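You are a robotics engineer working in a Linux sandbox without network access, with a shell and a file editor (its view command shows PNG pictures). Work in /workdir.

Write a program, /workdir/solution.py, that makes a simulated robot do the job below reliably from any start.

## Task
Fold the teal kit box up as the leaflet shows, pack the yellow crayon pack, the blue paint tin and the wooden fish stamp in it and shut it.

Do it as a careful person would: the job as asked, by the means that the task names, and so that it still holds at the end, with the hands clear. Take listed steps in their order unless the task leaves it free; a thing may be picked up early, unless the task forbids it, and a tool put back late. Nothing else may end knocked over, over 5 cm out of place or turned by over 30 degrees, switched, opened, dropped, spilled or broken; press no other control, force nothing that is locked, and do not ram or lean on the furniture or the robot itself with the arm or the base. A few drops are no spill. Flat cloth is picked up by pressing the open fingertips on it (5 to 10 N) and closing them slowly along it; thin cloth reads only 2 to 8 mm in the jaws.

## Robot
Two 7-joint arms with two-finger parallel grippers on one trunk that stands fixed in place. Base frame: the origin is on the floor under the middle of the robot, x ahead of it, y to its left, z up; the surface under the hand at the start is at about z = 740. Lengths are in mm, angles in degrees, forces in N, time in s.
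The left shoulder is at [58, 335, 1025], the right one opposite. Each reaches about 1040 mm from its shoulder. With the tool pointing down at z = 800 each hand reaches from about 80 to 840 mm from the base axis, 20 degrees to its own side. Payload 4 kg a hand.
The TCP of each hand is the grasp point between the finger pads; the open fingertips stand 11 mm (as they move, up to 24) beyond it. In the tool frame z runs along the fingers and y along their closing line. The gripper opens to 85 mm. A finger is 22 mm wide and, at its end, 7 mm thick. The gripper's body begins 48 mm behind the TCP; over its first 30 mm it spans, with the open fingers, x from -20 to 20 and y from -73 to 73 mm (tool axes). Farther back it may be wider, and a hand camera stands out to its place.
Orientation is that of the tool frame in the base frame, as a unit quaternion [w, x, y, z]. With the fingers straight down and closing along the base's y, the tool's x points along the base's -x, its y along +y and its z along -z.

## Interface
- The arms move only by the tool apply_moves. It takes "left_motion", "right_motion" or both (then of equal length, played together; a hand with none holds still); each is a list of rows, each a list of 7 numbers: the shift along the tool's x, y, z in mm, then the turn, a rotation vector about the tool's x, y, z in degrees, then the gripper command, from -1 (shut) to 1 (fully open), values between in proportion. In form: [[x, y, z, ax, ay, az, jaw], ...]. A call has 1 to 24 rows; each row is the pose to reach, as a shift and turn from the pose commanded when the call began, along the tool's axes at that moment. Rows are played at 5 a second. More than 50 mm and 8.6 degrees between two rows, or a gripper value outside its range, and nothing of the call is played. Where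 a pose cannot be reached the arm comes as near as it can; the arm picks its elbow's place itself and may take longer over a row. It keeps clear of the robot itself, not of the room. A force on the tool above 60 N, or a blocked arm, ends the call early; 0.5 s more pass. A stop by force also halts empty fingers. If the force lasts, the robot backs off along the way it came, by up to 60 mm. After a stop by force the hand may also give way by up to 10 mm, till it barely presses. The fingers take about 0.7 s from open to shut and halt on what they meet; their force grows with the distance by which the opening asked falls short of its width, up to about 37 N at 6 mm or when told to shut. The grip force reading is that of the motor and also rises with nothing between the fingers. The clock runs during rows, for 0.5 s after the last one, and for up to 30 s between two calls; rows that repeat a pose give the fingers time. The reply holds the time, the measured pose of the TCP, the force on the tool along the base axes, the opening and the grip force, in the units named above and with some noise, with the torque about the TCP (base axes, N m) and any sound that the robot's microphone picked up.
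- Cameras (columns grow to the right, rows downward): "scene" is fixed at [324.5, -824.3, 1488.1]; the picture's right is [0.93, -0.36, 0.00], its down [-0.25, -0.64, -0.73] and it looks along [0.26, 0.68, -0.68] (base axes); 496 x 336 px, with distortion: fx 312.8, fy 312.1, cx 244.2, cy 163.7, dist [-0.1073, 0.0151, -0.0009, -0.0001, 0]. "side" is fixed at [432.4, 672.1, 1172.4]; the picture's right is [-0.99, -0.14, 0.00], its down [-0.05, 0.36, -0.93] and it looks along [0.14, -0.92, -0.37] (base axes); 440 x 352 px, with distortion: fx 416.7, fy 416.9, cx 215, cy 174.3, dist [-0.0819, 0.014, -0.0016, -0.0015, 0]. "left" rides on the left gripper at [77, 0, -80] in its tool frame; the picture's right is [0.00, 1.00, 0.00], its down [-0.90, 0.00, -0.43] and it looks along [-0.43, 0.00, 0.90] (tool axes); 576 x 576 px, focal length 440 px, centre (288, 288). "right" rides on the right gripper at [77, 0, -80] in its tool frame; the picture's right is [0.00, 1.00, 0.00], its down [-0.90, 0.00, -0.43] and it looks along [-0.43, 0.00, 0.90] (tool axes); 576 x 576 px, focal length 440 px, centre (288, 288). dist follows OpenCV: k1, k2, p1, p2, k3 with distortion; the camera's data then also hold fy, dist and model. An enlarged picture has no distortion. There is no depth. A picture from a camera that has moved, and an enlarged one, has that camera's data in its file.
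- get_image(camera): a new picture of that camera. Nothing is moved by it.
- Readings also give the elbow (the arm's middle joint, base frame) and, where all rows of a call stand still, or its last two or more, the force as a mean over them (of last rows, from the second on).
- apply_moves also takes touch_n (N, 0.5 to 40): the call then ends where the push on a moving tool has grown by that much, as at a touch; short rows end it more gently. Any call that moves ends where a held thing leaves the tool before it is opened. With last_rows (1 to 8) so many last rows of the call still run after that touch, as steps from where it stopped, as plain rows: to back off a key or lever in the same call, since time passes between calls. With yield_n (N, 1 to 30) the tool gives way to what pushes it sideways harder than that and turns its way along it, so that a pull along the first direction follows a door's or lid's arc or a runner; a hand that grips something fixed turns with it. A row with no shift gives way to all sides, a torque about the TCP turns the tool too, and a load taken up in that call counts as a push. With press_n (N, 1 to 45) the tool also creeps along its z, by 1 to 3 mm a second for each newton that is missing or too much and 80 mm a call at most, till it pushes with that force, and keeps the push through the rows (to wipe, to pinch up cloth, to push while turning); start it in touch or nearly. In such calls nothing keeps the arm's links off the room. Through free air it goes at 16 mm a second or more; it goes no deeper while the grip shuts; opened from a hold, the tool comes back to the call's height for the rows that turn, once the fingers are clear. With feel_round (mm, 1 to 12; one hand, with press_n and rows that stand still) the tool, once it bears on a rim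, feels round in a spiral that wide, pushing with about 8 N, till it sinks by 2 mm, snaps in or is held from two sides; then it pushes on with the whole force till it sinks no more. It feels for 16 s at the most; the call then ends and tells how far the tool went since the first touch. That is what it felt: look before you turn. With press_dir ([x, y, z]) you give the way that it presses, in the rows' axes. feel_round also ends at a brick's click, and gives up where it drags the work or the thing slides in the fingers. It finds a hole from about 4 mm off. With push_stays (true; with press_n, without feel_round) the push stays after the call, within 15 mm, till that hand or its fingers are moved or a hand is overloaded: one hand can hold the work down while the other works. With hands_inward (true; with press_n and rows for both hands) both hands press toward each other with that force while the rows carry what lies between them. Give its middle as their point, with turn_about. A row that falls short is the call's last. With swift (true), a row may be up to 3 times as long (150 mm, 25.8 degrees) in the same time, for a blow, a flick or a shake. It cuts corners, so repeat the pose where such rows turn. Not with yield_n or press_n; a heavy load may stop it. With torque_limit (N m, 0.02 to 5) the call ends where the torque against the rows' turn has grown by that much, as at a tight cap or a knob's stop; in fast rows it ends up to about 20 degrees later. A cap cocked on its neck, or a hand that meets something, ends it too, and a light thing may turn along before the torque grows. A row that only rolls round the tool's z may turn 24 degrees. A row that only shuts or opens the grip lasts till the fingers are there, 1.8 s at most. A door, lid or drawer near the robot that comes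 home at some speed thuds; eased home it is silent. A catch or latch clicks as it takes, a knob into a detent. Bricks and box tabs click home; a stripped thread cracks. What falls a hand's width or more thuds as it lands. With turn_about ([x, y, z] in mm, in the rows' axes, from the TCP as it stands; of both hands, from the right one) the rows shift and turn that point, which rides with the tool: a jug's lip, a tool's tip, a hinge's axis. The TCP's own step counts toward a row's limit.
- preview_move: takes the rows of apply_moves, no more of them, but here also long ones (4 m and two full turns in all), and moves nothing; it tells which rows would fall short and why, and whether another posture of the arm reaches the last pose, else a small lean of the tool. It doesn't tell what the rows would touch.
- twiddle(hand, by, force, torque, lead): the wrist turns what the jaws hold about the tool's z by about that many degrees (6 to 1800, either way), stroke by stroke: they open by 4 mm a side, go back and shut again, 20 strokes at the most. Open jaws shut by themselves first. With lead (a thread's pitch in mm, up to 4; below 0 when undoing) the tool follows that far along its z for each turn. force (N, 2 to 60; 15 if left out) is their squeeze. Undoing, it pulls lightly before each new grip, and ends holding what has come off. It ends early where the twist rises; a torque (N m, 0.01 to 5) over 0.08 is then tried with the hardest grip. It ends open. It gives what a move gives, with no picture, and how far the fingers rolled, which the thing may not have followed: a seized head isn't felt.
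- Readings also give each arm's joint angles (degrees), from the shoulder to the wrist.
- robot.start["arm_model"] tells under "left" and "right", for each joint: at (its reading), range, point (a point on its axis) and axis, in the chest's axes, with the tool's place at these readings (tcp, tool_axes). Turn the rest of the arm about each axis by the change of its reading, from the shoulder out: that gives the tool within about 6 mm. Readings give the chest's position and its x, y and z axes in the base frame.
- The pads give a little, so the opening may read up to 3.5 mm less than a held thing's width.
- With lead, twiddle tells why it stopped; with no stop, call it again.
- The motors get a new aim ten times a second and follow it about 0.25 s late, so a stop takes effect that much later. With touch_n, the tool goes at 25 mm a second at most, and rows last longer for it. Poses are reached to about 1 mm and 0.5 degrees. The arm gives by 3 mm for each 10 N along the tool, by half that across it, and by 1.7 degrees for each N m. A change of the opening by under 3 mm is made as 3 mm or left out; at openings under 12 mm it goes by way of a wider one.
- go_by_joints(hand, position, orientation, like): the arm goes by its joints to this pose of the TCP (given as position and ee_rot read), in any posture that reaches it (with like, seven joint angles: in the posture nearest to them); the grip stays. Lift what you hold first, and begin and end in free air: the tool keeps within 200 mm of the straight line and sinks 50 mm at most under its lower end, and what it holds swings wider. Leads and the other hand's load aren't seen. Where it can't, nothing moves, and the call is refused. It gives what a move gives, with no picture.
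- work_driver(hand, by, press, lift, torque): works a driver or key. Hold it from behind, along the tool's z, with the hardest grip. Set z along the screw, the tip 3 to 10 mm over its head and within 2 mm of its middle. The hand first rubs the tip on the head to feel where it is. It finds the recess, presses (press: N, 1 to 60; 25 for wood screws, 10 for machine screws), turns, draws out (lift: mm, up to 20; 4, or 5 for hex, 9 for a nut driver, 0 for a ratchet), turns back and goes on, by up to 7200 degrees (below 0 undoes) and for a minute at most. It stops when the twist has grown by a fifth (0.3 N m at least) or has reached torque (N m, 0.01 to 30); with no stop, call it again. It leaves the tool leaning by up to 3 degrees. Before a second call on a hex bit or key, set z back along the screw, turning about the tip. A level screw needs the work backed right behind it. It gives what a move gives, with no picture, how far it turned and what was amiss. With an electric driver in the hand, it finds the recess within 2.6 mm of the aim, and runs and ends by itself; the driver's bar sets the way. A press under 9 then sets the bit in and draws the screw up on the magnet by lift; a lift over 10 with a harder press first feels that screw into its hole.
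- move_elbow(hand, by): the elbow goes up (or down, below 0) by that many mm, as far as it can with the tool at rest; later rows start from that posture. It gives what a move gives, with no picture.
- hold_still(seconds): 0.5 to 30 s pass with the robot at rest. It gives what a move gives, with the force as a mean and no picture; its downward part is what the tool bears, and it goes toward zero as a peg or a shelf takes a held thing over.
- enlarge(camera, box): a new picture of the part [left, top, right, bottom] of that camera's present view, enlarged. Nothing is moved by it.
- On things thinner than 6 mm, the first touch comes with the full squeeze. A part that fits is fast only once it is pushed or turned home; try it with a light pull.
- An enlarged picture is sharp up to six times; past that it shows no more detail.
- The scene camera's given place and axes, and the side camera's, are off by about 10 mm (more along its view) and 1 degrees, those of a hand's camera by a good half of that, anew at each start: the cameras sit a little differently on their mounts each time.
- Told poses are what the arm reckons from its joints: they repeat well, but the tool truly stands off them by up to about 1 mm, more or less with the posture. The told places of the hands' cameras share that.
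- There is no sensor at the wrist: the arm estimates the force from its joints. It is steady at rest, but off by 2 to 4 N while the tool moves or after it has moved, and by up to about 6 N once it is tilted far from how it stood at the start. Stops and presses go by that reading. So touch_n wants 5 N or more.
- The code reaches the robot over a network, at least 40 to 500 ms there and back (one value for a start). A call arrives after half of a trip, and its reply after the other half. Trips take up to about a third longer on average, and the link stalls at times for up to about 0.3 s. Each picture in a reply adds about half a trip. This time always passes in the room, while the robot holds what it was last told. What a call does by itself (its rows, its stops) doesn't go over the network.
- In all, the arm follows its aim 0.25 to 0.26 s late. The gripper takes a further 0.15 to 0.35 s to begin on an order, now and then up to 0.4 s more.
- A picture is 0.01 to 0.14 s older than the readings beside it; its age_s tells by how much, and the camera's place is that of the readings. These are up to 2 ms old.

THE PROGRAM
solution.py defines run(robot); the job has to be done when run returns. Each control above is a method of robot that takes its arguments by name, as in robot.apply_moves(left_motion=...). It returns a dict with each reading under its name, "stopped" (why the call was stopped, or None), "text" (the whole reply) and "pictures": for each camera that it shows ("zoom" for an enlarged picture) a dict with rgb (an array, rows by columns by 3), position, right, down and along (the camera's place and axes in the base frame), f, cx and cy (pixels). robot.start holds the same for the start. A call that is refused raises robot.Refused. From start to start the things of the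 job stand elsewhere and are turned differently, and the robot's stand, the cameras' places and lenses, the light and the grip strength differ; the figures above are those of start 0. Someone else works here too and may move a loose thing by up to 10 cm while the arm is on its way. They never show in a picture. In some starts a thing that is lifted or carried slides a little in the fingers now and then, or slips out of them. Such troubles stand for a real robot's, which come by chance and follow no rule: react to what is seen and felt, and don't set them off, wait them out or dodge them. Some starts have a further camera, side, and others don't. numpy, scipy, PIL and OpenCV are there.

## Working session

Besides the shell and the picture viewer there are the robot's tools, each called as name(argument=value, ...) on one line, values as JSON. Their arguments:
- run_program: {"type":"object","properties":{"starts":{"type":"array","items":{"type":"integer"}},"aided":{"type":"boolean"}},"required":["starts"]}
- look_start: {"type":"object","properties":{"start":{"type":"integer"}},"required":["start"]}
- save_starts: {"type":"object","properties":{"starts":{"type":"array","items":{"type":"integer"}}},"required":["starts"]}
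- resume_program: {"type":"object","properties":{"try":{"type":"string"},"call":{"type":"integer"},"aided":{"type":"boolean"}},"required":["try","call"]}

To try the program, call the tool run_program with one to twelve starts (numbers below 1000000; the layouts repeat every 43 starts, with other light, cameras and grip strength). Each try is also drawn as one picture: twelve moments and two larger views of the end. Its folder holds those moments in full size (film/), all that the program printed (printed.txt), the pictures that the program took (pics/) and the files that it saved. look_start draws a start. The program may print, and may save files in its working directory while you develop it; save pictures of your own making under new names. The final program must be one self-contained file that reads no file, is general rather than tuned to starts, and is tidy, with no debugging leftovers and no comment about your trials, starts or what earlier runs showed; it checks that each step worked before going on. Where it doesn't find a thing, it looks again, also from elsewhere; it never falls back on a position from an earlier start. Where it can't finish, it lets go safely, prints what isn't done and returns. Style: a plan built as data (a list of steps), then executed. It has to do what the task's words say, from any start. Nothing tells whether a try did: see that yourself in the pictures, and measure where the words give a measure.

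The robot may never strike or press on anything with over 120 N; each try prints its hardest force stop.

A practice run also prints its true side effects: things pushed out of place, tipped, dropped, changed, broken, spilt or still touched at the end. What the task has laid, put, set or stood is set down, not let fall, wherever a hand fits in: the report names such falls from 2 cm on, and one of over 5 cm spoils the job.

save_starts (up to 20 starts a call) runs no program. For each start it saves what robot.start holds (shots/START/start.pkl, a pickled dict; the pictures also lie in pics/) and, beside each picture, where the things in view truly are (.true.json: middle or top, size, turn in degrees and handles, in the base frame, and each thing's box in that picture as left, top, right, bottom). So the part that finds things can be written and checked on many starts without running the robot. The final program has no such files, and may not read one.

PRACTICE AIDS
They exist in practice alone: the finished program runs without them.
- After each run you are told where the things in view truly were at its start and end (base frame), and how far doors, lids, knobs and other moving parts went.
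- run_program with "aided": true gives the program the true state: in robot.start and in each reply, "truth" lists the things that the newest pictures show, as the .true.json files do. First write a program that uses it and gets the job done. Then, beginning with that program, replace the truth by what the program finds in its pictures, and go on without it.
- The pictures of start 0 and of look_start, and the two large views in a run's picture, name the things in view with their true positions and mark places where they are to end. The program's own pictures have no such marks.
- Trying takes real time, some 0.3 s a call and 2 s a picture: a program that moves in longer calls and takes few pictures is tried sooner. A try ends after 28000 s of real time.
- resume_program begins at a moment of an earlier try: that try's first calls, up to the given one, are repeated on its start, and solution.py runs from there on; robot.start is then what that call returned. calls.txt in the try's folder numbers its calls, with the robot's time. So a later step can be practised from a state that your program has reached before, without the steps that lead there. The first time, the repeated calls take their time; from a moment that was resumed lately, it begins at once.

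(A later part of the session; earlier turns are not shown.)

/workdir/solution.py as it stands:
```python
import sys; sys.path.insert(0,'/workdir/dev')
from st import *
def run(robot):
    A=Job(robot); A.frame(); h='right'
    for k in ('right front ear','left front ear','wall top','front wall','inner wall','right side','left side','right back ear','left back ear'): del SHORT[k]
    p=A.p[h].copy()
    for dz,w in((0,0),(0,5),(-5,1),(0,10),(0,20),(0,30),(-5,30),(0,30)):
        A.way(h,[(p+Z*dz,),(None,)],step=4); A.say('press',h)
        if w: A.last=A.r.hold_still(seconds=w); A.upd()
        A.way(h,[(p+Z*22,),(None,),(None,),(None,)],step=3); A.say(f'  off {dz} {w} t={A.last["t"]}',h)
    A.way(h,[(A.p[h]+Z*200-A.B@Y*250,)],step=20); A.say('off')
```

```bash
cd /workdir; for r in 028 029 030 031; do echo == $r; cat runs/${r}_start11/solution.py; done; cut -c1-200 runs/028_start11/printed.txt | tail -32; cut -c1-200 runs/030_start11/printed.txt | tail -14
```

```text
== 028
import sys; sys.path.insert(0,'/workdir/dev')
from st import *
def run(robot):
    A=Job(robot); A.frame()
    front_lift(A); print('N',A.n)
    square(A); print('N',A.n)
    front_roll(A)
== 029
import sys; sys.path.insert(0,'/workdir/dev')
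from st import *
def run(robot):
    A=Job(robot); A.frame(); h='left'
    for k in range(4):
        A.way(h,[(A.p[h]+Z*3,),(None,),(None,),(None,)]); A.say(f'up {A.last["left_finger_gap"]}',h,'right')
    for k in range(4):
        A.way(h,[(A.p[h]-Z*4,),(None,),(None,),(None,)]); A.say(f'dn {A.last["left_finger_gap"]}',h,'right')
    A.way(h,[(None,None,jaw(30)),(None,),(None,)]); A.say('open')
    A.go(h,A.p[h]+Z*90); A.say('away')
== 030
import sys; sys.path.insert(0,'/workdir/dev')
from st import *
def run(robot):
    A=Job(robot); A.frame(); h='left'; g=42;  inn=(0,-g/2,tip_len(g))
    for y,z in((66,16),(76,12),(82,14),(86,17),(90,20),(94,23),(98,24),(98,16),(96,10)):
        A.way(h,[A.T((0,y,z),lean(0),inn),(None,),(None,)],step=3); A.say(f'{y} {z}',h,'right',loc=inn)
    A.way(h,[A.T((0,72,12),lean(0),inn),(None,),(None,)],step=3); A.say('back')
    A.go(h,A.p[h]+Z*90); A.say('away')
== 031
import sys; sys.path.insert(0,'/workdir/dev')
from st import *
def run(robot):
    A=Job(robot); A.frame(); h='left'; g=42;  inn=(0,-g/2,tip_len(g))
    A.way(h,[A.T((0,66,16),lean(0),inn),A.T((0,76,11),lean(0),inn),(None,),(None,)],step=3); A.say('in',h,'right',loc=inn)
    def at(l,gap): return A.T((0,98-gap/2,28),lean(l),(0,0,6))
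    A.way(h,[(*at(0,26),-1)],step=50); A.way(h,[(None,),(None,),(None,)]); A.say(f'shut {A.last["left_finger_gap"]}',h,'right')
    for l in(-9,9,-9,9,-9,9,-9,0):
        A.way(h,[at(l,A.last["left_finger_gap"]),(None,),(None,),(None,)]); A.say(f'rock {l} {A.last["left_finger_gap"]}',h,'right')
    A.way(h,[(None,None,jaw(30)),(None,),(None,)]); A.say('open')
    A.go(h,A.p[h]+Z*90); A.say('away')
restored /workdir/runs/026_start11/state.pkl
[5] hold nS=86 nBE=71 nFE=70 fS=84 fFE=70 fBE=71 box[0. 1. 1.] 0 t0 r:[  0.8 -45.7   3.6] F[ 1.6 -0.4 28.1]
[8] push nS=86 nBE=71 nFE=70 fS=84 fFE=70 fBE=71 box[0. 1. 1.] 0 t0 l:[  0.8 205.7   1.4] F[0.1 6.5 3.1]
[9] 24 nS=86 nBE=71 nFE=70 h2=10 h1=10 h0=12 fS=84 fFE=70 fBE=71 box[0. 0. 1.] 0 t0 l:[  0.6 195.7  41.3] F[-0.7  6.7 -0.5]
[10] down nS=86 nBE=71 nFE=70 fS=84 fFE=70 fBE=71 box[0. 0. 1.] 0 t0 l:[  0.5 212.9   1.3] F[ 0.3 -0.2  1.1]
[11] push nS=86 nBE=71 nFE=70 fS=84 fFE=70 fBE=71 box[0. 0. 1.] 0 t0 l:[  0.7 205.7   1.2] F[-0.   5.1  0.8]
[12] 30 nS=86 nBE=71 nFE=70 h2=14 h1=15 h0=10 fS=84 fFE=70 fBE=71 box[0. 0. 1.] 0 t0 l:[  0.7 192.7  41.7] F[-0.6  9.6  1.1]
[13] 45 nS=86 nBE=71 nFE=70 h2=14 h1=33 h0=16 fS=84 fFE=70 fBE=71 box[0. 0. 1.] 0 t0 l:[  0.5 174.8  62.7] F[ 0.   6.  -0.3]
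[14] 70 nS=80 nBE=71 nFE=73 h2=14 h1=42 h0=38 fS=80 fFE=73 fBE=71 box[0. 0. 1.] 0 t0 l:[  0.3 135.8  88.2] F[0.1 3.5 0.8]
[15] 100 nS=78 nBE=71 nFE=85 h2=12 h1=46 h0=72 fS=77 fFE=84 fBE=71 box[0. 0. 1.] 0 t0 l:[ 0.  78.6 94.6] F[1.  1.8 3.4]
[16] off nS=78 nBE=71 nFE=70 h1=21 h0=35 fS=77 fFE=70 fBE=71 box[0. 0. 1.] 0 t0
N 17
[19] sq nS=78 nBE=70 nFE=70 h1=21 h0=30 fS=92 fFE=88 fBE=71 box[0. 0. 1.] 0 t0 l:[91.3 59.7 40.4] F[ 6.7 -0.  -0.8]
[21] sq rel nS=78 nBE=70 nFE=70 h1=21 h0=30 fS=90 fFE=85 fBE=71 box[0. 0. 1.] 0 t0
[23] sq nS=92 nBE=70 nFE=88 h1=21 h0=29 fS=90 fFE=84 fBE=71 box[0. 0. 1.] 0 t0 l:[-92.2  59.2  40.4] F[-6.7  0.8  3.6]
[25] sq rel nS=90 nBE=70 nFE=85 h1=21 h0=29 fS=90 fFE=84 fBE=71 box[0. 0. 1.] 0 t0
N 25
[27] 60 nS=88 nBE=70 nFE=85 h2=4 h1=29 h0=46 fS=88 fFE=84 fBE=71 box[0. 0. 1.] 0 t0 l:[  0.5 151.1  82.7] F[ 0.4  2.  -0.2]
[28] 90 nS=87 nBE=70 nFE=88 h2=4 h1=30 h0=75 fS=86 fFE=88 fBE=71 box[0. 0. 1.] 0 t0 l:[ 0.4 97.8 98.4] F[-0.4  1.8  1.9]
[29] psi 25 nS=87 nBE=70 nFE=89 h2=6 h1=34 h0=82 fS=86 fFE=89 fBE=71 box[0. 0. 1.] 0 t0 l:[ 0.4 79.4 95.6] F[0.  2.3 0.3]
[30] psi 50 nS=87 nBE=70 nFE=91 h2=8 h1=42 h0=90 fS=87 fFE=91 fBE=71 box[0. 0. 1.] 0 t0 l:[ 0.7 63.1 85.3] F[1.  1.5 2.3]
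[31] psi 70 nS=88 nBE=70 nFE=91 h2=12 h1=58 h0=90 fS=87 fFE=92 fBE=71 box[0. 0. 1.] 0 t0 l:[ 0.6 55.3 73. ] F[1.2 2.2 3.8]
[32] psi 90 nS=89 nBE=70 nFE=91 h2=12 h1=82 h0=90 fS=89 fFE=92 fBE=71 box[0. 0. 1.] 0 t0 l:[ 0.6 52.1 58. ] F[0.7 1.1 3.6]
[33] down 45 nS=90 nBE=70 nFE=91 h2=11 h1=92 h0=90 fS=90 fFE=92 fBE=71 box[0. 0. 1.] 0 t0 l:[ 0.8 57.7 47.5] F[0.3 0.5 3.9]
[34] down 35 nS=90 nBE=70 nFE=90 h2=18 h1=98 h0=90 fS=90 fFE=90 fBE=71 box[0. 0. 1.] 0 t0 l:[ 0.9 56.1 38.4] F[0.3 1.5 6.4]
[35] down 22 nS=90 nBE=70 nFE=90 h2=35 h1=98 h0=90 fS=90 fFE=90 fBE=71 box[0. 0. 1.] 0 t0 l:[ 0.7 55.5 26.1] F[-0.  -0.6  4.1]
  TEXT ['stopped in row 6 (left hand): the held thing left the tool; the commanded pose is now the measured one']
[36] gap 30 31.2 nS=90 nBE=70 nFE=90 h2=48 h1=96 h0=90 fS=90 fFE=90 fBE=71 box[0. 0. 1.] 0 t0 l:[ 0.8 81.9 22.1] F[0.2 1.3 1.4]
[37] gap 18 21.1 nS=90 nBE=70 nFE=90 h2=62 h1=97 h0=89 fS=90 fFE=90 fBE=71 box[0. 1. 1.] 0 t0 l:[ 0.4 88.1 22.6] F[ 0.4 -3.   4.5]
[38] gap 0 20.4 nS=90 nBE=70 nFE=90 h2=65 h1=95 h0=89 fS=90 fFE=90 fBE=71 box[0. 4. 1.] 0 t0 l:[ 0.2 90.9 22.7] F[ 0.3 -4.5  2.7]
[39] open nS=90 nBE=70 nFE=90 h2=55 h1=94 h0=88 fS=90 fFE=90 fBE=71 box[0. 4. 1.] 0 t0
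[40] away nS=90 nBE=70 nFE=87 h2=35 h1=56 h0=52 fS=90 fFE=87 fBE=70 box[0. 5. 1.] 0 t0
restored /workdir/runs/028_start11/state.pkl
[1] 66 16 nS=90 nBE=70 nFE=90 h2=46 h1=98 h0=90 fS=90 fFE=90 fBE=71 box[0. 0. 1.] 0 t0 l:[ 0.7 62.9 18.3] F[ 1.3 -2.6  4.4] r:[  1.1 -65.2  -5. ] F[ 1.4 -0.1 28.2]
[2] 76 12 nS=90 nBE=70 nFE=90 h2=60 h1=98 h0=90 fS=90 fFE=90 fBE=71 box[0. 0. 1.] 0 t0 l:[ 0.7 72.1 13.4] F[ 2.7 -4.9  0.6] r:[  1.1 -65.2  -5. ] F[ 1.3 -0.2 28.4]
[3] 82 14 nS=90 nBE=70 nFE=90 h2=64 h1=96 h0=89 fS=90 fFE=90 fBE=71 box[0. 1. 1.] 0 t0 l:[ 0.1 74.6 13.9] F[ 2.8 -9.5 -2. ] r:[  1. -65.  -5.] F[ 1.3  0.1 28.4]
[4] 86 17 nS=90 nBE=70 nFE=90 h2=64 h1=96 h0=89 fS=90 fFE=90 fBE=71 box[0. 1. 1.] 0 t0 l:[-1.4 76.7 16.1] F[  1.9 -12.3  -2.9] r:[  0.7 -64.2  -5. ] F[ 1.5  0.9 28.3]
[5] 90 20 nS=90 nBE=70 nFE=90 h2=65 h1=96 h0=89 fS=90 fFE=90 fBE=71 box[-1.  2.  1.] 0 t0 l:[-2.4 79.4 18.8] F[  0.3 -13.5  -4.3] r:[  0.5 -63.2  -5.1] F[ 1.1  2.2 28.3]
[6] 94 23 nS=90 nBE=70 nFE=90 h2=66 h1=94 h0=89 fS=90 fFE=90 fBE=70 box[-1.  4.  1.] 0 t0 l:[-2.4 83.3 21.7] F[  0.4 -14.7  -2.8] r:[  0.4 -61.9  -5.1] F[ 0.8  3.6 28.9]
[7] 98 24 nS=90 nBE=70 nFE=90 h2=68 h1=93 h0=89 fS=90 fFE=90 fBE=70 box[-1.  6.  1.] 0 t0 l:[-3.  85.6 24.6] F[  0.4 -14.5  -1.9] r:[  0.4 -61.3  -5.1] F[ 1.1  4.1 29.1]
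[8] 98 16 nS=90 nBE=70 nFE=90 h2=68 h1=93 h0=89 fS=90 fFE=90 fBE=70 box[-1.  6.  1.] 0 t0 l:[-2.9 85.9 24.4] F[ -3.  -11.2   9.7] r:[  0.4 -61.2  -5. ] F[ 1.5  4.3 28.8]
[9] 96 10 nS=90 nBE=70 nFE=90 h2=68 h1=93 h0=89 fS=90 fFE=90 fBE=70 box[-1.  6.  1.] 0 t0 l:[-0.8 84.5 19.8] F[-3.6 -9.9 12.5] r:[  0.4 -61.2  -5. ] F[ 1.5  4.3 28.8]
[10] back nS=90 nBE=70 nFE=90 h2=58 h1=94 h0=89 fS=90 fFE=90 fBE=70 box[-1.  6.  1.] 0 t0
[11] away nS=90 nBE=70 nFE=87 h2=39 h1=57 h0=52 fS=90 fFE=87 fBE=70 box[-1.  6.  1.] 0 t0
```

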